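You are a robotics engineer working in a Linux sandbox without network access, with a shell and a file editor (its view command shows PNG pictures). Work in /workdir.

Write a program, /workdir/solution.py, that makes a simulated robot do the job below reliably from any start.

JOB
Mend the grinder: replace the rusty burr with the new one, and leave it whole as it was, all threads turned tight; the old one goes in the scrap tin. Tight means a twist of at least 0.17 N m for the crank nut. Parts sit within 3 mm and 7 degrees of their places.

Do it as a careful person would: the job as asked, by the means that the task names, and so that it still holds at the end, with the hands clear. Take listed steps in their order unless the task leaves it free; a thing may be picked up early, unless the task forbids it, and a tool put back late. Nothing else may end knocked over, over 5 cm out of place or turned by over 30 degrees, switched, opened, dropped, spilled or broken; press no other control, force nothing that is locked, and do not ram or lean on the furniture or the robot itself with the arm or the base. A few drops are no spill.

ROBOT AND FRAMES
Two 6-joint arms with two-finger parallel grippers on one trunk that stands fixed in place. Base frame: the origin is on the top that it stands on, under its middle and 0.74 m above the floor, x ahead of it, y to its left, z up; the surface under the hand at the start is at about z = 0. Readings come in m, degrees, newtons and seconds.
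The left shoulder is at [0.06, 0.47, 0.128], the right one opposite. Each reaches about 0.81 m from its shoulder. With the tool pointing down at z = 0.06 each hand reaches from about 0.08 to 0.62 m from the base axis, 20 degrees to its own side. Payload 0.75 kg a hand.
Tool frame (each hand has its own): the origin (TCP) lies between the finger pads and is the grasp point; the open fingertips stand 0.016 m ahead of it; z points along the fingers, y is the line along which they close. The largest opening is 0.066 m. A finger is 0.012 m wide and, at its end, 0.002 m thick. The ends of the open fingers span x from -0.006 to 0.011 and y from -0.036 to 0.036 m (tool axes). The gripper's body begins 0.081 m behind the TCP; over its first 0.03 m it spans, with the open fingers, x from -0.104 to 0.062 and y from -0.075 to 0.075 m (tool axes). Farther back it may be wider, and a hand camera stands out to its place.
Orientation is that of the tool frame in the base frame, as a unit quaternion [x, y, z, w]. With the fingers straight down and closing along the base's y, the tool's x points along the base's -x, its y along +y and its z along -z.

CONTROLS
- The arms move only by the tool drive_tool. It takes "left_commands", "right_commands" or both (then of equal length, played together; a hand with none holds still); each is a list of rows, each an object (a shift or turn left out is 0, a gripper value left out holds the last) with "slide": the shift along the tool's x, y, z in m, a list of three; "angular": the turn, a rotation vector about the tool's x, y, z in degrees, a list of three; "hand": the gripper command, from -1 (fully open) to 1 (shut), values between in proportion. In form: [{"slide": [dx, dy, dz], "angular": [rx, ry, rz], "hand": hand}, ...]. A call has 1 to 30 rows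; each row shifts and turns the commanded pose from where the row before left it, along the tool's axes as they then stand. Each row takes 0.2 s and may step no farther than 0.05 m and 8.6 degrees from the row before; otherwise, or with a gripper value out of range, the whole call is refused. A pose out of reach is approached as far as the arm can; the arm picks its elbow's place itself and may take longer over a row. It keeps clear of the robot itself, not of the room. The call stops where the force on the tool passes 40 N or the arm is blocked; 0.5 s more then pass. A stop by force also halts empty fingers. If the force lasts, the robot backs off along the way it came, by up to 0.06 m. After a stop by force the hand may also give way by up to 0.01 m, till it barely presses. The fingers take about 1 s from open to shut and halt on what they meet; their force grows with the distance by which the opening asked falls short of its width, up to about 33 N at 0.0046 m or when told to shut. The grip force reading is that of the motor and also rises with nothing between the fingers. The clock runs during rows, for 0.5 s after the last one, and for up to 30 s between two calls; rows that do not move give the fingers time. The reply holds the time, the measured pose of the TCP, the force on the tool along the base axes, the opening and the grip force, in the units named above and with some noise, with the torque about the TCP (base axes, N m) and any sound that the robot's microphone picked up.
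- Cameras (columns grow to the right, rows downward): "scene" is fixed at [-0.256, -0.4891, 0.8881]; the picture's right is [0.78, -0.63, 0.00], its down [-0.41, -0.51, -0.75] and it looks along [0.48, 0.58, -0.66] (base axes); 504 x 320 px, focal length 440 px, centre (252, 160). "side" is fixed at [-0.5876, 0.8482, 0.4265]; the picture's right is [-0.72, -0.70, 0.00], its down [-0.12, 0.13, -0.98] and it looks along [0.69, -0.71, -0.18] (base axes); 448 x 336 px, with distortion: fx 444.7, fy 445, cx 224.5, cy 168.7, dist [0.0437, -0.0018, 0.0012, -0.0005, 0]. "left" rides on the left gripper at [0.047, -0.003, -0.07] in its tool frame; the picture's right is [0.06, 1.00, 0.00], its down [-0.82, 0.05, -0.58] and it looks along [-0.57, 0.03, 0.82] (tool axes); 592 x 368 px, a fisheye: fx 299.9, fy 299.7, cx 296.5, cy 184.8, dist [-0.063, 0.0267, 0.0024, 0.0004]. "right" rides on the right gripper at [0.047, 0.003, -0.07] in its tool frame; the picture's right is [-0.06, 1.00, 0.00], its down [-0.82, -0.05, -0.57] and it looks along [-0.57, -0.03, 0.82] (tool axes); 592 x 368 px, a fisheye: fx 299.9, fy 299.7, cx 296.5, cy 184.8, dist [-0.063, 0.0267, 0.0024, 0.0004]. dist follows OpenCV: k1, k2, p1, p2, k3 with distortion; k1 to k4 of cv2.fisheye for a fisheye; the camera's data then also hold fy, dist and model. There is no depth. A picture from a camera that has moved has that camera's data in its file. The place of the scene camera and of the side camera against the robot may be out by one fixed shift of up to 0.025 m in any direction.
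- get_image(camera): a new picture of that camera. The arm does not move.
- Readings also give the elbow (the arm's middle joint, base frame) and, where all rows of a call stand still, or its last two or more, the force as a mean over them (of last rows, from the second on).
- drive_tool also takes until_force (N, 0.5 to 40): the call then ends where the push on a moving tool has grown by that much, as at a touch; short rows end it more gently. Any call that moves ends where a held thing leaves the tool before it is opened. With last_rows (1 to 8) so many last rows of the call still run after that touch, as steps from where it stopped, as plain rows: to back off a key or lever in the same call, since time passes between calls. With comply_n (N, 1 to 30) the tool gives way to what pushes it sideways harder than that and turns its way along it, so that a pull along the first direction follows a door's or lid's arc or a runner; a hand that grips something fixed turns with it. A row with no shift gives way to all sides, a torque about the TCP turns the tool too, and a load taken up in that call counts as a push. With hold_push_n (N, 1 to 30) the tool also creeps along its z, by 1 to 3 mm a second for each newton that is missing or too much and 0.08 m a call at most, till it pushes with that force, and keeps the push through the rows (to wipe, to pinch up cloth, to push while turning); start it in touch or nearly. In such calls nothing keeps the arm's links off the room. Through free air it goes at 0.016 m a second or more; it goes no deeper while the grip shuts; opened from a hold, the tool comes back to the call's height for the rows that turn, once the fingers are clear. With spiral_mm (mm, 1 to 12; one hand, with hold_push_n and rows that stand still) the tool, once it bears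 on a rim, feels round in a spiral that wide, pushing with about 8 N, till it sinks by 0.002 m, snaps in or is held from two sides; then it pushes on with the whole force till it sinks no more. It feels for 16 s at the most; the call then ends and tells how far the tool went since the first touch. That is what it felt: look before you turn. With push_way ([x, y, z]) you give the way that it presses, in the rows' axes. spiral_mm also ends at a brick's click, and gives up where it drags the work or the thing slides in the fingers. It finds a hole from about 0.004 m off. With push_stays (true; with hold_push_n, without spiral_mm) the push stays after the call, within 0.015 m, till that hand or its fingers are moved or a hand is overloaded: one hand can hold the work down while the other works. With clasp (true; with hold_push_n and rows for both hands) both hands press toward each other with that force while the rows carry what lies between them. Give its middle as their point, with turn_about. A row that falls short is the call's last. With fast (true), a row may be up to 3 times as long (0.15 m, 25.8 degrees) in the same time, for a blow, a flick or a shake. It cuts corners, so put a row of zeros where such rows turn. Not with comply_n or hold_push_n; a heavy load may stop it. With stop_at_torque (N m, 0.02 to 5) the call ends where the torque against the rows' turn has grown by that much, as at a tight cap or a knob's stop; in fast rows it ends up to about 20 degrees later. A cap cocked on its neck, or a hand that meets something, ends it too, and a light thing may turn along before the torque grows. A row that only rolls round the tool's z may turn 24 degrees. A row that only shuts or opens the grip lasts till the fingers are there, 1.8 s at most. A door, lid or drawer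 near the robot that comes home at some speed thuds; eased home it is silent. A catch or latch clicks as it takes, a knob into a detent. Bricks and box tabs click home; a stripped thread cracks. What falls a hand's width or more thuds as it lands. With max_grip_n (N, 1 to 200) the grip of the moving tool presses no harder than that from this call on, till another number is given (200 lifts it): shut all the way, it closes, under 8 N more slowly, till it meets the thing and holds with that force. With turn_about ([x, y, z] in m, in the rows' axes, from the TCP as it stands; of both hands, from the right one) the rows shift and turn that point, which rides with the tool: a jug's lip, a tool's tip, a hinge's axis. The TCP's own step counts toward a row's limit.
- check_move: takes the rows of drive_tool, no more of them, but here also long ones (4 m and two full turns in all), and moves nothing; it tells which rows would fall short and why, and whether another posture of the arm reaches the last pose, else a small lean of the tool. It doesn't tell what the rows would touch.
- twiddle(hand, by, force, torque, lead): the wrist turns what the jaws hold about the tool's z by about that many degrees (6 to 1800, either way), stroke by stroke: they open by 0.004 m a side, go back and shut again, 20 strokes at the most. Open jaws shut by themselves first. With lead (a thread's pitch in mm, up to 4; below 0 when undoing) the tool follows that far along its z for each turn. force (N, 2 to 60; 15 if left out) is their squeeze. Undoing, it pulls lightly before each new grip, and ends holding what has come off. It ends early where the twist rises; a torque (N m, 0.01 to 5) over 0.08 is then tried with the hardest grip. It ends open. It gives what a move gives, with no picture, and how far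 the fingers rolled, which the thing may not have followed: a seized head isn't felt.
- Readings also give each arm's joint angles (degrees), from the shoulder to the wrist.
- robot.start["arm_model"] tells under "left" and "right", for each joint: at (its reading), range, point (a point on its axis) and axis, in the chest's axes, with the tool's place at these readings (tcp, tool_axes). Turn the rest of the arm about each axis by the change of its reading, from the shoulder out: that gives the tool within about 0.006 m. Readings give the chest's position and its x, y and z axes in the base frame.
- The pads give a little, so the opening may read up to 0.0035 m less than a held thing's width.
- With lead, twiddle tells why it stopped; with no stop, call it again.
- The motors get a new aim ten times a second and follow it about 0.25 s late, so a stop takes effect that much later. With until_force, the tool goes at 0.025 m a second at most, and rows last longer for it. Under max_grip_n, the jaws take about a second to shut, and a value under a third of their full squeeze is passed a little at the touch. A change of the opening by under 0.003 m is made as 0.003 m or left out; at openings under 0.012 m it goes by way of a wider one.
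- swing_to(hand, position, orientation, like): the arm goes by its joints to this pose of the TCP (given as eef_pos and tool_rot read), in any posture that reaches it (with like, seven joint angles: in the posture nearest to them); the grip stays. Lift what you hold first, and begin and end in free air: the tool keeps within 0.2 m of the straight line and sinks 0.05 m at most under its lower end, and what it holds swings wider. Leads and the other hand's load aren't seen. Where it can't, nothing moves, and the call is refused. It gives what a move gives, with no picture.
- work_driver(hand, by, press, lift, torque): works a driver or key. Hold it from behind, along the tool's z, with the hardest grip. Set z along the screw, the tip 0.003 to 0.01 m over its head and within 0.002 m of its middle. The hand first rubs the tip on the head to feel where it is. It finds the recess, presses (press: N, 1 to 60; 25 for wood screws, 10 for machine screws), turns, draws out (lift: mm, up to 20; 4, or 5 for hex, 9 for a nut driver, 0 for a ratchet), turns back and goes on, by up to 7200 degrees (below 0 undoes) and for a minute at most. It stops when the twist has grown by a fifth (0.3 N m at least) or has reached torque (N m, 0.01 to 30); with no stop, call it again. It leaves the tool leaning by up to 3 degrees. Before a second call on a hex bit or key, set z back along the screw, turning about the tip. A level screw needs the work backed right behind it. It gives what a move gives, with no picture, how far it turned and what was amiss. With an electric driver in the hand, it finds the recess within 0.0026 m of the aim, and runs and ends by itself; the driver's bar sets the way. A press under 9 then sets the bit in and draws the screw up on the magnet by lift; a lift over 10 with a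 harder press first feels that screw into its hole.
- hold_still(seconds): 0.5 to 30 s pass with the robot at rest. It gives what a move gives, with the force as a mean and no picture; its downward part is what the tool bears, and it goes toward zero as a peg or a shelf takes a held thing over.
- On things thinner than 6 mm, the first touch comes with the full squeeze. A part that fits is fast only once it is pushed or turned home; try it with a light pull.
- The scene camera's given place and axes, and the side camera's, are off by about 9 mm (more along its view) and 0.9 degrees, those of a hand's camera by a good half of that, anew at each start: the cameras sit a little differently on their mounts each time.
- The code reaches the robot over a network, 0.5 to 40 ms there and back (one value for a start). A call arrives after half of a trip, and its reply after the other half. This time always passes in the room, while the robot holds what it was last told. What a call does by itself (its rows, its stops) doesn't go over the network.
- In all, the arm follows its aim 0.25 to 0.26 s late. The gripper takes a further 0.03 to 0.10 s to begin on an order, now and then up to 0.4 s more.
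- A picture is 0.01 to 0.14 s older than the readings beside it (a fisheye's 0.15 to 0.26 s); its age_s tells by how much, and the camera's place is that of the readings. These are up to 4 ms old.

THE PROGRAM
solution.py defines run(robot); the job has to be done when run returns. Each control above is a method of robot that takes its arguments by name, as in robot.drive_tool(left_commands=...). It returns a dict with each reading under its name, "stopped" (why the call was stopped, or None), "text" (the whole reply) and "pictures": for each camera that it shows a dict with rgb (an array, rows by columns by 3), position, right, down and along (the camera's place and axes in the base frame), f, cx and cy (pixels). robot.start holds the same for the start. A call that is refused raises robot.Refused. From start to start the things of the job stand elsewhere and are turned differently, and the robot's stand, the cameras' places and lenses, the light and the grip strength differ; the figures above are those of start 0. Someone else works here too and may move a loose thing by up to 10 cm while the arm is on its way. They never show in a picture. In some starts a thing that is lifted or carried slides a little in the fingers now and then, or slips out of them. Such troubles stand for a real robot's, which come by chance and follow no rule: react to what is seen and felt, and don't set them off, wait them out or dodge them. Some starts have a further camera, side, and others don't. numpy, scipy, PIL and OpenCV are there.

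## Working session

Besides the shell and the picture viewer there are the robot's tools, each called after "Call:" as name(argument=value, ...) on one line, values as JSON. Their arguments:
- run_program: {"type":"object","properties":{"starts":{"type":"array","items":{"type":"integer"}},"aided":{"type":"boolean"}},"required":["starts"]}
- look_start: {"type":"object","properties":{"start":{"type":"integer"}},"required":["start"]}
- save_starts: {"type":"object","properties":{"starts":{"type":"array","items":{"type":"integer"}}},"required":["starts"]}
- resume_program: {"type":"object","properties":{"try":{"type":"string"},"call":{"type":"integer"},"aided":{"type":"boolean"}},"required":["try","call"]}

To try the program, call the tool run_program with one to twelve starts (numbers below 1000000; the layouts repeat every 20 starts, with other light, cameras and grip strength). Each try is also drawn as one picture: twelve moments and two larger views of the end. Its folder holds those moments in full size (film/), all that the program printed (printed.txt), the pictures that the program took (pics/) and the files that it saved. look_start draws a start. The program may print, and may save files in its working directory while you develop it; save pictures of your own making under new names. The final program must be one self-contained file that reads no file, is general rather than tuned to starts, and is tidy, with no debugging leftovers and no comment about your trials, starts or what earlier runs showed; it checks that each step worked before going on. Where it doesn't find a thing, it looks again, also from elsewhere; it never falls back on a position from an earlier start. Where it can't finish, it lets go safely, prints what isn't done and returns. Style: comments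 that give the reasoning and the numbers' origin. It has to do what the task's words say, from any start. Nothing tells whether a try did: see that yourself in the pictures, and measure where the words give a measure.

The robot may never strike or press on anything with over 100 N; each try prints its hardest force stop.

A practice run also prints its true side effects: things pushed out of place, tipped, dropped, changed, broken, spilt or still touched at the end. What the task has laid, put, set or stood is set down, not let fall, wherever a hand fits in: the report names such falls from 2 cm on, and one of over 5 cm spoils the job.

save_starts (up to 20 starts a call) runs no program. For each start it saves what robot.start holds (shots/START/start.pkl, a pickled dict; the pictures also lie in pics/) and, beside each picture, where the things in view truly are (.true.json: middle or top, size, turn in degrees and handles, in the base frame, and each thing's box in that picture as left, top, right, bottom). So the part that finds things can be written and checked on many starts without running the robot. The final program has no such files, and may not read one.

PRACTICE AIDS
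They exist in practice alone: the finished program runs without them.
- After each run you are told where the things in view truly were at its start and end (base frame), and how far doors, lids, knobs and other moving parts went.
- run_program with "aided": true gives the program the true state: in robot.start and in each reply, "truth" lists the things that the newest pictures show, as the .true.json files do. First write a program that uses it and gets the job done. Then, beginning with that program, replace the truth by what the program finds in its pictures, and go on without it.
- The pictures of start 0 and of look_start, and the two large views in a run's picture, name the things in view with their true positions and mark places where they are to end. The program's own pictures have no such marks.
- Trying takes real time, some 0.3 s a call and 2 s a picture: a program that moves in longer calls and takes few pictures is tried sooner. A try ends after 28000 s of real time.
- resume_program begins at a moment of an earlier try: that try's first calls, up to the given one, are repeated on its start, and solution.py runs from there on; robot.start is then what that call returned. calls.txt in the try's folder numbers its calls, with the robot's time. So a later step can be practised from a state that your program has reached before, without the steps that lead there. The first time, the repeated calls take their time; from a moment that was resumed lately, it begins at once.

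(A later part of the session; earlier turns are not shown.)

```bash
cd /workdir && wc -l src/*.py && cat build.py && cat src/a_base.py src/b_vision.py
```

```text
   98 src/a_base.py
  292 src/b_vision.py
  161 src/c_model.py
  258 src/d_hand.py
  180 src/e_room.py
  310 src/f_scene.py
  410 src/g_job.py
 1709 total
"""python3 build.py dev [run step] | final"""
import sys,glob,re
src=''.join(open(f).read() for f in sorted(glob.glob('/workdir/src/*.py')))
if sys.argv[1]=='dev':
    src=open('/workdir/dev/debug.py').read()+''.join(l for l in src.splitlines(True) if not l.rstrip().endswith('#F'))
    if len(sys.argv)>2: src=src.replace('RESUME = None',f'RESUME = ({sys.argv[2]!r},{int(sys.argv[3])})')
else:
    src=''.join(l for l in src.splitlines(True) if not l.rstrip().endswith('#D')).replace('  #F\n','\n')
compile(src,'solution.py','exec')
open('/workdir/solution.py','w').write(src); print(len(src.splitlines()),'lines')
import contextlib
import itertools
import math
from collections import namedtuple

import cv2
import numpy as np
from scipy.optimize import least_squares, nnls
from scipy.spatial.transform import Rotation

MM = 0.001
DEG = math.pi / 180
UP = np.array([0.0, 0.0, 1.0])


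class Trouble(Exception):
    """The job cannot be finished; the message says why."""


class Setback(Trouble):
    """A step went wrong in a way that a fresh look and another try may mend."""


# ---------------------------------------------------------------- poses (4 x 4 matrices)

def rot(vector):
    return cv2.Rodrigues(np.asarray(vector, float))[0]


def rotvec(R):
    axis = np.array([R[2, 1] - R[1, 2], R[0, 2] - R[2, 0], R[1, 0] - R[0, 1]]) / 2
    sine, cosine = np.linalg.norm(axis), (np.trace(R) - 1) / 2
    if cosine < -0.9:
        return Rotation.from_matrix(R).as_rotvec()
    return axis if sine < 1e-9 else axis * math.atan2(sine, cosine) / sine


def pose(place=(0, 0, 0), R=None):
    T = np.eye(4)
    T[:3, 3] = place
    if R is not None:
        T[:3, :3] = R
    return T


def upright(x, y, z, yaw=0.0):
    return pose((x, y, z), rot(yaw * UP))


def inv(T):
    return pose(-T[:3, :3].T @ T[:3, 3], T[:3, :3].T)


def apply(T, points):
    return np.asarray(points) @ T[:3, :3].T + T[:3, 3]


def gap(A, B):
    """Shift and turn, along the outer frame's axes, that take pose A to pose B."""
    return np.r_[B[:3, 3] - A[:3, 3], rotvec(B[:3, :3] @ A[:3, :3].T)]


def moved(T, step):
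    return pose(T[:3, 3] + step[:3], rot(step[3:]) @ T[:3, :3])


def raised(T, height):
    return pose(height * UP) @ T


def yaw_of(T):
    return math.atan2(T[1, 0] - T[0, 1], T[0, 0] + T[1, 1])


def heading_of(tool):
    return math.atan2(-tool[0, 1], tool[1, 1])


def tilt_of(T):
    return math.acos(min(1.0, max(-1.0, T[2, 2])))


def wrap(angle, period=2 * math.pi):
    return (angle + period / 2) % period - period / 2


def way(angle):
    return np.array([math.cos(angle), math.sin(angle), 0.0])


def square_up(axes):
    u, _, v = np.linalg.svd(np.array(axes, float).T)
    return u @ v


def downward(heading, lean=0.0):
    """Fingers down, the hand camera looking toward heading, the fingers leaning that way."""
    return rot(heading * UP) @ rot([0, -lean, 0]) @ np.diag([-1.0, 1.0, -1.0])


# ---------------------------------------------------------------- pictures

# Colour of each material as log(r/g), log(g/b) and log brightness, then their spreads, in a
# picture that is balanced on the table top.
COLOURS = {
    "table": ((0.12, 0.29, 5.10), (0.045, 0.07, 0.25)),
    "wood": ((0.41, 0.50, 4.60), (0.09, 0.13, 0.42)),
    "green": ((-0.50, 0.36, 3.75), (0.25, 0.18, 0.55)),
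    "brass": ((0.33, 1.40, 4.30), (0.13, 0.40, 0.60)),
    "black": ((0.09, 0.10, 3.75), (0.09, 0.11, 0.42)),
    "red": ((1.35, 0.12, 4.20), (0.35, 0.18, 0.45)),
    "rust": ((0.49, 0.28, 3.95), (0.09, 0.09, 0.45)),
    "steel": ((0.06, 0.08, 5.00), (0.07, 0.09, 0.42)),
}


def sample(image, pixels):
    grid = np.asarray(pixels, np.float32).reshape(len(pixels), -1, 2)
    values = cv2.remap(image, grid[..., 0], grid[..., 1], cv2.INTER_LINEAR,
                       borderMode=cv2.BORDER_REPLICATE)
    return values.reshape(*np.shape(pixels)[:-1], *image.shape[2:])


class View:
    """One picture with its lens, and for each material how well each pixel matches it."""

    def __init__(self, picture):
        raw = np.asarray(picture["rgb"], np.float32)
        self.height, self.width = raw.shape[:2]
        self.focal = np.array([picture["f"], picture.get("fy", picture["f"])])
        self.centre = np.array([picture["cx"], picture["cy"]])
        self.dist = np.asarray(picture.get("dist", np.zeros(5)), float)
        self.fisheye = picture.get("model") == "fisheye"
        self.T = pose(picture["position"],
                      square_up([picture["right"], picture["down"], picture["along"]]))
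        self.rgb = cv2.GaussianBlur(raw, (0, 0), 0.6)
        logs = np.log(self.rgb + 8)
        colour = np.dstack([logs[..., 0] - logs[..., 1], logs[..., 1] - logs[..., 2],
                            np.log(self.rgb.mean(2) + 8)])
        table = np.float32(COLOURS["table"][0])
        on_table = (np.abs(colour - table) < (0.13, 0.14, 0.45)).all(2) & (raw.max(2) < 252)
        if on_table.mean() > 0.04:
            colour -= np.median(colour[on_table], 0) - table
        self.colour = colour
        like = {name: np.exp(-0.5 * (((colour - np.float32(mean)) / np.float32(spread)) ** 2)
                             .sum(2)) / np.float32(np.prod(spread))
                for name, (mean, spread) in COLOURS.items()}
        total = sum(like.values()) + 0.02
        self.like = {name: value / total for name, value in like.items()}
        self.hidden = np.zeros(raw.shape[:2], np.uint8)

    def project(self, points):
        """Pixels of points given in the camera's frame."""
        X, k = np.asarray(points, float), self.dist
        if self.fisheye:
            r = np.hypot(X[..., 0], X[..., 1]) + 1e-12
            t = np.minimum(np.arctan2(r, X[..., 2]), 1.5)
            t2 = t * t
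            bent = t * (1 + t2 * (k[0] + t2 * (k[1] + t2 * (k[2] + t2 * k[3]))))
            return X[..., :2] * (bent / r)[..., None] * self.focal + self.centre
        xy = X[..., :2] / np.maximum(X[..., 2:], 1e-3)
        r2 = np.minimum((xy ** 2).sum(-1, keepdims=True), 2)
        return xy * (1 + r2 * (k[0] + r2 * k[1])) * self.focal + self.centre

    def rays(self, pixels):
        """Unit rays in the camera's frame."""
        xy, k = (np.asarray(pixels, float) - self.centre) / self.focal, self.dist
        t = r = np.linalg.norm(xy, axis=-1, keepdims=True) + 1e-12
        for _ in range(6):
            t2 = t * t
            higher = t2 * (k[2] + t2 * k[3]) if self.fisheye else 0
            t = r / (1 + t2 * (k[0] + t2 * (k[1] + higher)))
        if not self.fisheye:
            t = np.arctan(t)
        return np.concatenate([xy / r * np.sin(t), np.cos(t)], -1)

    def shows(self, pixels, margin=4):
        inside = ((pixels > margin) & (pixels < (self.width - 1 - margin,
                                                 self.height - 1 - margin))).all(-1)
        return inside & (sample(self.hidden, pixels) == 0)

    def match(self, stuff, points):
        """How much the picture looks like a material at points of the room, and which it shows."""
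        pixels = self.project(apply(inv(self.T), points))
        shown = self.shows(pixels)
        return sample(self.like[stuff], pixels) * shown, shown


# ---------------------------------------------------------------- solids and their outlines

class Lathe:
    """A profile of (radius, height) points in mm, swept round an upright axis."""

    def __init__(self, stuff, profile, rims=None, at=(0, 0)):
        self.stuff, self.profile = stuff, np.array(profile, float) * MM
        self.rims = range(len(profile)) if rims is None else rims
        self.at = np.array([*at, 0]) * MM
        self.centre = self.at + self.profile[:, 1].mean() * UP
        self.hull = self.at + np.array([r * way(a) + z * UP for r, z in self.profile
                                        for a in np.arange(0, 6.2, 0.4 if r > 0.015 else 1)])

    def hit(self, eye, rays):
        o, (dx, dy, dz) = eye - self.at, rays.T
        best = np.full(len(rays), np.inf)
        with np.errstate(divide="ignore", invalid="ignore"):
            for (r0, z0), (r1, z1) in zip(self.profile[:-1], self.profile[1:]):
                if z0 == z1:
                    t = (z0 - o[2]) / dz
                    r = np.hypot(o[0] + t * dx, o[1] + t * dy)
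                    best = np.where((t > 0) & (t < best) & ((r - r0) * (r - r1) <= 0), t, best)
                    continue
                slope = (r1 - r0) / (z1 - z0)
                r = r0 + slope * (o[2] - z0)
                a = dx * dx + dy * dy - (slope * dz) ** 2
                b = o[0] * dx + o[1] * dy - r * slope * dz
                root = np.sqrt(b * b - a * (o[0] ** 2 + o[1] ** 2 - r * r))
                for t in ((-b - root) / a, (-b + root) / a):
                    z = o[2] + t * dz
                    best = np.where((t > 0) & (t < best) & ((z - z0) * (z - z1) <= 0), t, best)
        return best

    def edges(self, eye, step):
        """Points and tangents of the rims, and of the flanks where the sight grazes them."""
        o, points, tangents = eye - self.at, [np.zeros((0, 3))], [np.zeros((0, 3))]
        for r, z in self.profile[list(self.rims)]:
            a = np.linspace(0, 2 * np.pi, max(16, int(2 * np.pi * r / step)), endpoint=False)
            points.append(np.c_[r * np.cos(a), r * np.sin(a), np.full(len(a), z)])
            tangents.append(np.c_[-np.sin(a), np.cos(a), 0 * a])
        for (r0, z0), (r1, z1) in zip(self.profile[:-1], self.profile[1:]):
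            if abs(z1 - z0) < 2 * MM:
                continue
            graze = (r0 + (r1 - r0) / (z1 - z0) * (o[2] - z0)) / (math.hypot(*o[:2]) + 1e-9)
            if abs(graze) > 0.98:
                continue
            count = max(1, int(abs(z1 - z0) / step))
            for side in (-1, 1):
                out = way(math.atan2(o[1], o[0]) + side * math.acos(graze))
                a, b = r0 * out + z0 * UP, r1 * out + z1 * UP
                points.append(a + np.outer((np.arange(count) + 0.5) / count, b - a))
                tangents.append(np.tile((b - a) / np.linalg.norm(b - a), (count, 1)))
        return np.vstack(points) + self.at, np.vstack(tangents)


class Box:
    """A block between the given x, y and z limits in mm."""

    def __init__(self, stuff, x, y, z):
        self.stuff = stuff
        self.low, self.high = np.array([x, y, z], float).T * MM
        self.centre = (self.low + self.high) / 2
        self.hull = np.stack(np.meshgrid(*[np.linspace(a, b, 2 + int((b - a) / 0.02)) for a, b
                                           in zip(self.low, self.high)]), -1).reshape(-1, 3)

    def hit(self, eye, rays):
        with np.errstate(divide="ignore", invalid="ignore"):
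            a, b = (self.low - eye) / rays, (self.high - eye) / rays
        near, far = np.minimum(a, b).max(1), np.maximum(a, b).min(1)
        return np.where((near <= far) & (near > 0), near, np.inf)

    def edges(self, eye, step):
        points, tangents = [], []
        for i, j, k in ((0, 1, 2), (1, 2, 0), (2, 0, 1)):
            length = self.high[i] - self.low[i]
            count = int(length / step)
            for a in (self.low, self.high):
                for b in (self.low, self.high):
                    line = np.zeros((count, 3))
                    line[:, i] = self.low[i] + (np.arange(count) + 0.5) / max(count, 1) * length
                    line[:, j], line[:, k] = a[j], b[k]
                    points.append(line)
                    tangents.append(np.tile(np.eye(3)[i], (count, 1)))
        return np.vstack(points), np.vstack(tangents)


def cast(items, rays):
    """Depth and index (-1: none) of the first of the (solid, pose) items that each ray meets."""
    depths = np.array([solid.hit(inv(T)[:3, 3], rays @ T[:3, :3]) for solid, T in items])
    first = depths.min(0)
    return first, np.where(np.isfinite(first), depths.argmin(0), -1)


# Edge points in the camera's frame, their pixels, outward normals and the material within.
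Outline = namedtuple("Outline", "points pixels normals stuff")


def normals_of(view, points, tangents):
    pixels = view.project(points)
    along = view.project(points + 1e-4 * tangents) - pixels
    along /= np.linalg.norm(along, axis=1, keepdims=True) + 1e-12
    return pixels, np.c_[along[:, 1], -along[:, 0]]


def outline(view, solids, T, others=(), spacing=5):
    """Visible edges of solids at pose T where the material changes; others may hide them."""
    eye = inv(T)[:3, 3]
    step = spacing * np.linalg.norm(eye - solids[0].centre) / view.focal[0]
    found = [solid.edges(eye, step) for solid in solids]
    owner = np.concatenate([np.full(len(points), i) for i, (points, _) in enumerate(found)])
    points = apply(T, np.vstack([points for points, _ in found]))
    pixels, normals = normals_of(view, points, np.vstack([t for _, t in found]) @ T[:3, :3].T)
    keep = view.shows(pixels)
    if not keep.any():
        return Outline(*[np.zeros((0, n)) for n in (3, 2, 2)], np.zeros(0, str))
    owner, points, pixels, normals = owner[keep], points[keep], pixels[keep], normals[keep]
    items = [(solid, T) for solid in solids] + list(others)
    depth, index = cast(items, view.rays(np.vstack([pixels, pixels + normals, pixels - normals])))
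    depth, (_, ahead, behind) = depth[:len(pixels)], np.split(index, 3)
    flip = (ahead == owner) & (behind != owner)
    normals[flip] *= -1
    inner, outer = np.where(flip, ahead, behind), np.where(flip, behind, ahead)
    stuff = np.array([solid.stuff for solid, _ in items] + ["none"])
    keep = ((depth > np.linalg.norm(points, axis=1) - 4 * MM) & (inner == owner)
            & (stuff[inner] != stuff[outer]) & (stuff[inner] != "mirror"))
    return Outline(points[keep], pixels[keep], normals[keep], stuff[inner][keep])


# ---------------------------------------------------------------- fitting outlines to a picture

def find_edges(view, edge, reach):
    """How far along each normal the material ends (pixels), and how sure that is (0 to 1)."""
    s = np.arange(-reach - 2, reach + 2.01, 0.5)
    across = np.c_[-edge.normals[:, 1], edge.normals[:, 0]]
    grid = (edge.pixels[:, None, None] + s[None, :, None, None] * edge.normals[:, None, None]
            + np.array([-1, 0, 1])[None, None, :, None] * across[:, None, None])
    rgb = sample(view.rgb, grid).mean(2)
    like = np.zeros(rgb.shape[:2])
    for stuff in set(edge.stuff):
        mine = edge.stuff == stuff
        like[mine] = sample(view.like[stuff], grid[mine]).mean(2)
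    change = np.linalg.norm(rgb[:, 2:] - rgb[:, :-2], axis=2)[:, 2:-2]
    inner, s = change[:, 1:-1], s[4:-4]
    contrast = inner / (rgb.mean(2)[:, 4:-4] + 20)
    score = (((inner >= change[:, :-2]) & (inner > change[:, 2:]))
             * np.clip(like[:, :-8] - like[:, 8:], 0, 1) * np.minimum(contrast / 0.12, 1)
             * (1 + 0.3 * np.minimum(contrast, 1)) * (1 - 0.3 * (s / reach) ** 2))
    rows, best = np.arange(len(score)), score.argmax(1)
    a, b, c = (change[rows, best + i] for i in range(3))
    score = score[rows, best]
    return (s[best] + np.clip(0.25 * (a - c) / np.minimum(a - 2 * b + c, -1e-6), -0.5, 0.5),
            np.minimum(score / 0.5, 1) * (score > 0.12))


def best_shift(view, edge, reach):
    """The shift in pixels that lays an outline best over its materials."""
    steps = np.arange(-reach, reach + 1, 2.0)
    shifts = np.stack(np.meshgrid(steps, steps), -1).reshape(-1, 2)
    total = np.zeros(len(shifts))
    for stuff in set(edge.stuff):
        mine = np.flatnonzero(edge.stuff == stuff)
        some = mine[::max(1, len(mine) // 60)]
        like = cv2.GaussianBlur(view.like[stuff], (0, 0), 1.5)
        at, out = edge.pixels[some][:, None] + shifts, 3 * edge.normals[some][:, None]
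        total += len(mine) ** 0.5 * (sample(like, at - out) - sample(like, at + out)).mean(0)
    return shifts[total.argmax()]


# A fitted pose, its information matrix (shift and turn of the frame that was fitted), the share of
# the outline that the picture bears out, and the number of such points.
Fit = namedtuple("Fit", "T info share count")
NO_FIT = Fit(np.eye(4), np.zeros((6, 6)), 0.0, 0)


def fit(view, outline_at, guess, spread, about, shift=0, reaches=(9, 6, 4, 3, 2, 2)):
    """Moves a pose (in the camera's frame) till its outline lies on the picture's edges.

    spread is how far the guess is trusted, as shifts and turns of the frame "about" that rides
    on the thing; with shift, the outline is first sought that many pixels round the guess.
    """
    start = T = guess @ about
    prior = np.diag(1 / np.square(spread))
    for reach in ([None] if shift else []) + list(reaches):
        edge = outline_at(T @ inv(about))
        if len(edge.pixels) < 12:
            return NO_FIT
        slope = np.stack([((view.project(edge.points + 1e-5 * axis) - edge.pixels)
                           * edge.normals).sum(1) / 1e-5 for axis in T[:3, :3].T], 1)
        J = np.c_[slope, np.cross(apply(inv(T), edge.points), slope)]
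        if reach is None:
            off, sure, reach = edge.normals @ best_shift(view, edge, shift), 1.0, 1000
        else:
            off, sure = find_edges(view, edge, reach)
        back, step = gap(np.eye(4), inv(T) @ start), np.zeros(6)
        for _ in range(5):
            # Neighbouring points share their errors, so each counts as good to one pixel.
            weight = sure / (1 + ((off - J @ step) / max(0.5, reach / 4)) ** 2)
            info = J.T @ (J * weight[:, None])
            step = np.linalg.solve(info + prior, J.T @ (weight * off) + prior @ back)
        T = T @ moved(np.eye(4), step)
    good = (sure > 0) & (np.abs(off - J @ step) < 1.2)
    return Fit(T @ inv(about), info, good.mean(), int(good.sum()))
```

```bash
cd /workdir && cat src/c_model.py src/d_hand.py
```

```text
# ---------------------------------------------------------------- the things of the job

class Thing:
    """Something to be found in pictures. Its solids are in mm, measured in close pictures; those
    of the grinder's parts are given as they sit in the whole grinder, crank toward -y.

    blob is a disc or ring that it shows from above: material, centre, inner and outer radius.
    marks tell its turn: a material and points that show it. It looks the same after period.
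    """

    def __init__(self, name, solids, blob, marks=None, period=2 * math.pi):
        self.name, self.solids, self.period = name, solids, period
        self.stuff, self.anchor, self.radii = blob[0], np.array(blob[1]) * MM, np.array(blob[2:]) * MM
        self.marks = marks and (marks[0], np.array(marks[1]) * MM)
        self.hull = np.vstack([solid.hull for solid in solids])
        self.foot = self.hull[:, 2].min()
        self.middle = pose((self.hull.min(0) + self.hull.max(0)) / 2)
        self.T, self.seen = None, False

    def points(self, T=None):
        return apply(self.T if T is None else T, self.hull)

    def standing(self, x, y, yaw, on=0.0):
        return upright(x, y, on - self.foot, yaw)


class Part(Thing):
    """A thing that is carried: the pads take it at the height pad on its axis, where it is width
    wide. On the way to its seat it has to enter something at each of the heights in gates.
    grips lists the hand's turn and lean against it, each with a measure of how awkward it is."""

    def __init__(self, name, solids, blob, marks, period, pad, width, gates, grips):
        super().__init__(name, solids, blob, marks, period)
        self.pad, self.width = pad * MM, width * MM
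        self.gates = [gate * MM for gate in gates]
        self.grips = [(self.grip(turn * DEG, lean * DEG), cost) for turn, lean, cost in grips]
        self.clear = max(self.gates[0], SHAFT_TIP - self.foot if width > 30 else 0)
        self.opening = min(OPEN, self.width + 0.024)
        self.hand_shape = hand_points(self.opening)

    def grip(self, turn, lean):
        """The tool's pose in the part's frame. A leaning hand has the part mid-pad; an upright
        one has it on the wrist's axis, so that it can be turned."""
        R = downward(turn, lean)
        return pose(self.pad * UP - R @ (PAD if lean else PAD * UP), R)


OPEN = 0.066
PAD = np.array([4, 0, 14]) * MM
SHAFT_TIP = 194 * MM
TIN_FLOOR = 4 * MM


def body():
    """Bare steel only mirrors what is round it, so it hides things but gives no outline."""
    return Thing("grinder", [
        Box("wood", (-60.2, 60.2), (-60.2, 60.2), (88.8, 97)),
        Box("wood", (-54.5, 54.5), (-54.5, 54.5), (10, 88.8)),
        Box("wood", (-61.2, 61.2), (-77, 77), (0, 10)),
        Box("mirror", (-72, -54), (-7, 7), (27, 41)),
        Lathe("black", [(31.9, 97), (31.9, 107.5), (26, 107.5)], rims=[0, 1]),
        Lathe("mirror", [(5, 97), (5, 180), (3, 180), (3, 194), (0, 194)], rims=[]),
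    ], ("green", (0, 0, 150), 24, 48))


def tin():
    return Thing("scrap tin", [Box("red", (-63, 63), (-53, 53), (0, 25))],
                 ("red", (0, 0, 15), 0, 58),
                 ("red", [(x, y, 22) for x in (-60, 60) for y in (-46, -20, 20, 46)]), math.pi)


def nut():
    return Part("crank nut", [
        Lathe("brass", [(7.1, 181), (7.1, 186.7), (12.5, 186.7), (12.5, 195), (0, 195)],
              rims=[0, 2, 3]),
    ], ("brass", (0, 0, 192), 4, 12), None, None, pad=185.5, width=23.8, gates=[13],
        grips=[(turn, 0, 0) for turn in range(0, 360, 15)])


def crank():
    return Part("crank", [
        Lathe("black", [(10.9, 169), (10.9, 181), (4, 181)], rims=[0, 1]),
        Box("black", (-6.9, 6.9), (-89, 0), (169.5, 174)),
        Lathe("wood", [(7, 174), (7, 181.1), (12.9, 189), (12.9, 203.9), (10.6, 207.5), (7, 209),
                       (0, 209)], rims=range(6), at=(0, -82.2)),
    ], ("wood", (0, -82.2, 200), 0, 12), ("black", [(0, y, 174) for y in range(-50, 1, 7)]),
        2 * math.pi, pad=175, width=21.5, gates=[25, 11], grips=[(-90, 12, 0), (90, 12, 0)])


def hopper():
    return Part("hopper", [
        Lathe("green", [(29.1, 107), (29.1, 119.5), (50.3, 151), (50.3, 152), (47.7, 152),
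                        (25.5, 118)], rims=[0, 2, 3]),
        Lathe("green", [(10.9, 138), (10.9, 169), (5, 169)], rims=[0, 1]),
        Box("green", (-4, 4), (-44, 44), (142, 147)),
    ], ("green", (0, 0, 150), 24, 48),
        ("green", [(0, y, 147) for y in range(-42, 43, 3) if abs(y) > 12]), math.pi,
        pad=153, width=21.5, gates=[56, 42, 12], grips=[(-90, 12, 0), (90, 12, 0)])


def burr(name, top, wall):
    """A ring with two ears. The new one's top is matt, while its walls mirror the table."""
    ears = [Box(stuff, (-8.4, 8.4), y, z) for y in ((24, 32.1), (-32.1, -24))
            for stuff, z in ((top, (105, 106)), (wall, (97, 105)))]
    return Part(name, [
        Lathe(top, [(24.9, 118.3), (24.9, 119), (20.6, 119)]),
        Lathe(wall, [(24.9, 97), (24.9, 118.3)], rims=[0]),
        Lathe(wall, [(20.6, 119), (16, 97)], rims=[1]),
    ] + ears, (top, (0, 0, 119), 20, 25),
        (top, [(x, y, 106) for x in (-5, 0, 5) for y in (-30, -28, 28, 30)]), math.pi,
        pad=113.5, width=49.5, gates=[11],
        grips=[(ear + turn, lean, (turn / 60) ** 2 + (lean > 12) / 2) for ear in (-90, 90)
               for turn in range(-60, 61, 15) for lean in (12, 24)])


def hand_points(width):
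    """Points on the underside of the fingers, their rail, the camera and the motor's box."""
    half = width / MM / 2
    blocks = [((0, 10), (half, half + 3), 16), ((-8, 14), (half, half + 10), -6),
              ((-18, 18), (half, half + 20), -28), ((-27, 20), (half, half + 32), -52),
              ((-28, 28), (0, 80), -72), ((40, 66), (0, 22), -58), ((-104, -50), (0, 45), -94),
              ((-50, 62), (0, 45), -100)]
    points = np.vstack([Box("black", x, y, (z, z)).hull for x, y, z in blocks])
    return np.unique(np.vstack([points, points * (1, -1, 1)]), axis=0)


def finger_edges(width):
    """Three straight outline edges of each finger, as (side, from, to) in the tool frame."""
    for side in (-1, 1):
        near, far = (np.array([x * MM, side * width / 2, 16 * MM]) for x in (9.6, -0.8))
        yield side, far + 55 * MM * np.array([-0.37, side * 0.10, -1]), far
        yield side, far, near
        yield side, near, near + 22 * MM * np.array([0.20, side * 0.43, -1])


def finger_outline(view, width, T):
    points, tangents = [], []
    for side, a, b in finger_edges(width):
        share = np.linspace(0.12, 0.88, max(8, int(np.linalg.norm(b - a) / (1.5 * MM))))
        points.append(a + np.outer(share, b - a))
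        tangents.append(np.tile(side * (b - a), (len(share), 1)))
    points = apply(T, np.vstack(points))
    pixels, normals = normals_of(view, points, np.vstack(tangents) @ T[:3, :3].T)
    keep = view.shows(pixels)
    return Outline(points[keep], pixels[keep], normals[keep], np.full(keep.sum(), "black"))


def hide_fingers(view, width, T):
    """Marks the pixels that the fingers and their carriers cover."""
    for side in (-1, 1):
        corners = np.array([(-27, 7, -54), (-0.8, 0, 16), (9.6, 0, 16), (13.6, 8.6, -4),
                            (17, 30, -20), (18, 70, -22), (-27, 90, -54)]) * (MM, side * MM, MM)
        corners[:, 1] += side * width / 2
        rim = np.vstack([np.linspace(a, b, 10) for a, b in zip(corners, np.roll(corners, -1, 0))])
        shape = [np.round(view.project(apply(T, rim))).astype(np.int32)]
        cv2.fillPoly(view.hidden, shape, 1)
        cv2.polylines(view.hidden, shape, True, 1, 7)
    view.hidden[view.rays(np.dstack(np.meshgrid(np.arange(view.width), np.arange(view.height))))
                [..., 2] < 0.47] = 1


# ---------------------------------------------------------------- one arm and its camera

JOINTS = [0, 1, 3, 4, 5, 6]
# Friction lets each joint stand anywhere within this band round its command (measured by
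# running the joints slowly to and fro).
PLAY = np.array([0.72, 1.45, 1.2, 0.35, 0.5, 0.65]) * DEG
# From arm_model: the wrist lies this far behind the TCP, and two links of about equal length
# join it to the shoulder. At REACH the elbow is still bent by 15 degrees.
WRIST, LINK, REACH = 0.2, 0.303, 0.601


class Hand:
    """An arm. Its poses are true ones: the readings plus joint offsets found by its camera."""

    def __init__(self, robot, side):
        self.robot, self.side = robot, side
        model, chest = robot.start["arm_model"][side], np.array(robot.start["chest position"])
        self.tool = pose(np.array(model["tcp"]) + chest, square_up(model["tool_axes"]))
        self.points, axes = np.array(model["point"])[JOINTS] + chest, np.array(model["axis"])[JOINTS]
        # The arms mirror each other. Here the last joint of both counts the way a nut is undone.
        self.signs = np.r_[np.ones(5), -np.sign(axes[5] @ self.tool[:3, 2])]
        self.axes = axes * (self.signs / np.linalg.norm(axes, axis=1))[:, None]
        self.at = np.radians(model["at"])[JOINTS] * self.signs
        self.shoulder = self.points[1]
        self.offset, self.sag = np.zeros(6), np.zeros(6)
        self.load = self.held = self.squeezed = None
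        self.read(robot.start)
        view = View(robot.start["pictures"][side])
        self.eye = inv(self.T) @ view.T
        self.eye_known = self.find_fingers(view)
        self.reset_command()

    def fk(self, q):
        """Tool pose and Jacobian at joint angles q."""
        T, axes, points = np.eye(4), [], []
        for axis, point, angle in zip(self.axes, self.points, q - self.at):
            axes.append(T[:3, :3] @ axis)
            points.append(apply(T, point))
            R = rot(axis * angle)
            T = T @ pose(point - R @ point, R)
        T, axes = T @ self.tool, np.array(axes)
        return T, np.vstack([np.cross(axes, T[:3, 3] - np.array(points)).T, axes.T])

    def ik(self, T, q):
        """Joint readings near q that bring the tool truly to T, or None."""
        q = q + self.offset
        for _ in range(40):
            now, J = self.fk(q)
            error = gap(now, T)
            if np.abs(error).max() < 5e-6:
                return q - self.offset
            step = np.linalg.solve(J.T @ J + 1e-6 * np.eye(6), J.T @ error)
            q = q + step * min(1, 0.4 / np.abs(step).max())
            q[2] = max(q[2], 3 * DEG)
        return None

    @property
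    def T(self):
        return self.fk(self.q + self.offset)[0]

    def bearing(self, place):
        return math.atan2(place[1] - self.shoulder[1], place[0] - self.shoulder[0])

    def roll_at(self, T):
        """The last joint's angle with the tool at T."""
        return wrap(heading_of(T) - self.bearing(T[:3, 3]))

    def links(self, T):
        """Wrist and elbow with the tool at T."""
        wrist = T[:3, 3] - WRIST * T[:3, 2]
        out = wrist - self.shoulder
        over = UP - out * out[2] / (out @ out)
        rise = math.sqrt(max(0.0, LINK ** 2 - out @ out / 4))
        return wrist, self.shoulder + out / 2 + rise * over / np.linalg.norm(over)

    def strain(self, T):
        """0 for an easy posture, rising to about 1 at a joint's limit, and infinite beyond."""
        wrist, elbow = self.links(T)
        span, roll = np.linalg.norm(wrist - self.shoulder), abs(self.roll_at(T))
        bend = math.acos(np.clip((wrist - elbow) @ T[:3, 2] / LINK, -1, 1))
        if (span > REACH or math.hypot(*(wrist - self.shoulder)[:2]) < 0.16 or roll > 160 * DEG
                or bend > 123 * DEG):
            return math.inf
        return (max(0.0, span - 0.54) / (REACH - 0.54)) ** 2 + 0.5 * (roll / math.pi) ** 2

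    def headroom(self, T):
        """How far the tool can rise from T."""
        out = self.links(T)[0] - self.shoulder
        return min(math.sqrt(max(0.0, REACH ** 2 - out[:2] @ out[:2])) - out[2], 0.38 - T[2, 3])

    def between(self, A, B, share):
        """A pose on the way from A to B that turns the way the last joint's range allows."""
        turn = (self.bearing(B[:3, 3]) + self.roll_at(B)) - (self.bearing(A[:3, 3]) + self.roll_at(A))
        tilt = rotvec(rot(-turn * UP) @ B[:3, :3] @ A[:3, :3].T)
        return pose(A[:3, 3] + share * (B[:3, 3] - A[:3, 3]),
                    rot(share * turn * UP) @ rot(share * tilt) @ A[:3, :3])

    def read(self, reply):
        side = self.side
        told = pose(reply[side + "_eef_pos"],
                    Rotation.from_quat(reply[side + "_tool_rot"]).as_matrix())
        q = np.radians(reply[side + "_joint angles"])[JOINTS] * self.signs
        # Angles come in steps of 0.1 degree, the place in steps of 0.1 mm: blend the two.
        T, J = self.fk(q)
        weight = np.repeat([1 / 1e-4, 1 / 1.2e-3], 3)
        A = J * weight[:, None]
        self.q = q + np.linalg.solve(A.T @ A + np.eye(6) / 8e-4 ** 2, A.T @ (gap(T, told) * weight))
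        self.width = reply[side + "_gripper_width"]
        self.force = np.array(reply[side + "_wrist_force"])
        self.twist = reply[side + "_ft_torque"][2]
        return reply

    def reset_command(self):
        """Rows count from the commanded pose, which no reading tells. A swing of no length sets
        it to where the arm stands; where that is refused, it is near there anyway."""
        self.command, T = self.q.copy(), self.fk(self.q)[0]
        with contextlib.suppress(self.robot.Refused):
            self.read(self.robot.swing_to(
                hand=self.side, position=T[:3, 3].tolist(),
                orientation=Rotation.from_matrix(T[:3, :3]).as_quat().tolist(),
                like=np.insert(self.q * self.signs / DEG, 2, 0).tolist()))

    def rows(self, commands):
        """The rows from joint command to joint command, cut where they would be too long."""
        last = self.command
        for q in commands:
            step = gap(np.eye(4), inv(self.fk(last)[0]) @ self.fk(q)[0])
            rolls = np.array_equal(q[:5], last[:5])
            count = math.ceil(max(1, np.linalg.norm(step[:3]) / 0.045,
                                  np.linalg.norm(step[3:]) / ((20 if rolls else 8) * DEG)))
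            poses = [self.fk(between)[0] for between in np.linspace(last, q, count + 1)]
            for before, after in zip(poses, poses[1:]):
                step = gap(np.eye(4), inv(before) @ after)
                yield {"slide": step[:3].tolist(), "angular": (step[3:] / DEG).tolist()}
            last = q

    def send(self, commands, rest=0, **options):
        """Drives through joint commands and stands still for rest rows. Tells if it was stopped."""
        rows, stopped = list(self.rows(commands)) + [{}] * rest, None
        while rows and not stopped:
            call, rows = {self.side + "_commands": rows[:30]}, rows[30:]
            stopped = self.read(self.robot.drive_tool(**call, **options))["stopped"]
        self.command = commands[-1].copy()
        if stopped:
            self.reset_command()
        if self.load and (abs(self.width - self.squeezed) > 5 * MM
                          or "left the tool" in (stopped or "")):
            part = self.load
            self.let_go(part.opening)
            raise Setback(f"the {part.name} slipped out of the fingers")
        if stopped and not (options and "torque" in stopped):
            raise Setback(f"the {self.side} arm {stopped}")
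        return bool(stopped)

    def follow(self, path, touching=False):
        """Runs through joint readings, leading each joint by half its play the way it turns.
        What a joint still trails by in free air is its sag under the load."""
        for piece in np.array_split(np.array(path), math.ceil(len(path) / 27)):
            start, last, command = self.q, self.q, self.command
            sense, commands = np.zeros(6), []
            for q in piece:
                turns = np.abs(q - last) > 0.1 * DEG
                sense = np.where(turns, np.sign(q - last), sense)
                command = np.where(turns, q + self.sag + 0.85 * sense * PLAY / 2, command)
                last = np.where(turns, q, last)
                commands.append(command)
            self.send(commands, rest=1)
            slid = (sense != 0) & (np.abs(self.q - start) > 0.3 * DEG) & (not touching)
            lag = self.command - self.q - 0.85 * sense * PLAY / 2
            self.sag += slid * 0.5 * (lag - self.sag)

    def line(self, *poses, step=0.015, touching=False):
        """Moves the tool in straight lines through poses, by step or 6 degrees a row at most."""
        start, q, path = self.T, self.q, []
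        for T in poses:
            turn = np.linalg.norm(gap(start, self.between(start, T, 0.25))[3:]) * 4
            count = max(1, math.ceil(np.linalg.norm(T[:3, 3] - start[:3, 3]) / step),
                        math.ceil(turn / (6 * DEG)))
            for i in range(1, count + 1):
                q = self.ik(self.between(start, T, i / count), q)
                if q is None:
                    raise Setback(f"the {self.side} arm cannot reach {np.round(T[:3, 3], 3)}")
                path.append(q)
            start = T
        self.follow(path, touching)

    def settle(self, T, within=0.5 * MM, tries=8):
        """Creeps onto T, by choice with the joints that friction already lets slide that way."""
        weight = np.array([1, 1, 0.5, 0.08, 0.08, 0.08])
        for _ in range(tries):
            now, J = self.fk(self.q + self.offset)
            error = gap(now, T)
            if (math.hypot(*error[:2]) < within and abs(error[2]) < 3 * within
                    and np.linalg.norm(error[3:]) < 0.8 * DEG):
                return True
            A, lag = J * weight[:, None], self.command - self.q - self.sag
            lever = np.linalg.norm(A, axis=0)
            slack = np.maximum(0, 0.4 - np.r_[lag / PLAY, -lag / PLAY])
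            cost = np.diag(np.tile(lever, 2) * (0.12 + 0.7 * slack))
            both = nnls(np.vstack([np.c_[A, -A], cost]), np.r_[error * weight, np.zeros(12)])[0]
            step = both[:6] - both[6:]
            jump = np.sign(step) * np.maximum(0, 0.275 * PLAY - np.sign(step) * lag)
            step = np.clip((np.abs(step) * lever > 0.2 * MM) * (step + jump), -2 * DEG, 2 * DEG)
            self.send([self.command + step])
        return False

    def roll(self, to, step=20 * DEG, **options):
        """Turns the last joint alone; tells whether a stop ended that early."""
        angles = np.linspace(self.command[5], to, 2 + int(abs(to - self.command[5]) / step))
        return self.send([np.r_[self.command[:5], angle] for angle in angles[1:]], 2, **options)

    def relax(self):
        """Takes the push off, so that nothing springs when the fingers open."""
        self.send([self.q + self.sag])

    def jaws(self, width):
        rows = [{"hand": float(np.clip(1 - 2 * width / OPEN, -1, 1))}]
        self.read(self.robot.drive_tool(**{self.side + "_commands": rows}))

    def take(self, part):
        self.jaws(0)
        if abs(self.width - part.width) > 3 * MM:
            raise Setback(f"the fingers did not close on the {part.name}")
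        self.load, self.held, self.squeezed = part, inv(self.T) @ part.T, self.width

    def let_go(self, width):
        if self.load:
            self.load.T, self.load.seen, self.load = self.T @ self.held, False, None
        self.jaws(width)

    def look(self):
        """A picture taken at rest, with the camera's true place and the fingers masked out."""
        self.read(self.robot.hold_still(seconds=0.5))
        view = View(self.robot.get_image(camera=self.side)["pictures"][self.side])
        view.T = self.T @ self.eye
        if not self.eye_known and self.width > OPEN - MM:
            self.eye_known = self.find_fingers(view)
            view.T = self.T @ self.eye
        hide_fingers(view, self.width, inv(self.eye))
        return view

    def find_fingers(self, view):
        """Finds how the camera sits on the hand, from the open fingers' outline."""
        guess = inv(self.eye)
        edge = finger_outline(view, self.width, guess)
        steps = np.arange(-22, 23, 2.0) * MM
        shifts = np.stack(np.meshgrid(steps, steps, steps), -1).reshape(-1, 3)
        black = cv2.GaussianBlur(view.like["black"], (0, 0), 3)
        at, out = view.project(edge.points[::3, None] + shifts), 5 * edge.normals[::3, None]
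        best = shifts[(sample(black, at - out) - sample(black, at + out)).mean(0).argmax()]
        found = fit(view, lambda T: finger_outline(view, self.width, T), pose(best) @ guess,
                    [5 * MM] * 3 + [0.35 * DEG, 0.15 * DEG, 0.35 * DEG], pose(PAD))
        say("fingers", self.side, found.share, mmdeg(gap(self.eye, inv(found.T))))  #D
        if found.share > 0.8:
            self.eye = inv(found.T)
        return found.share > 0.8
```

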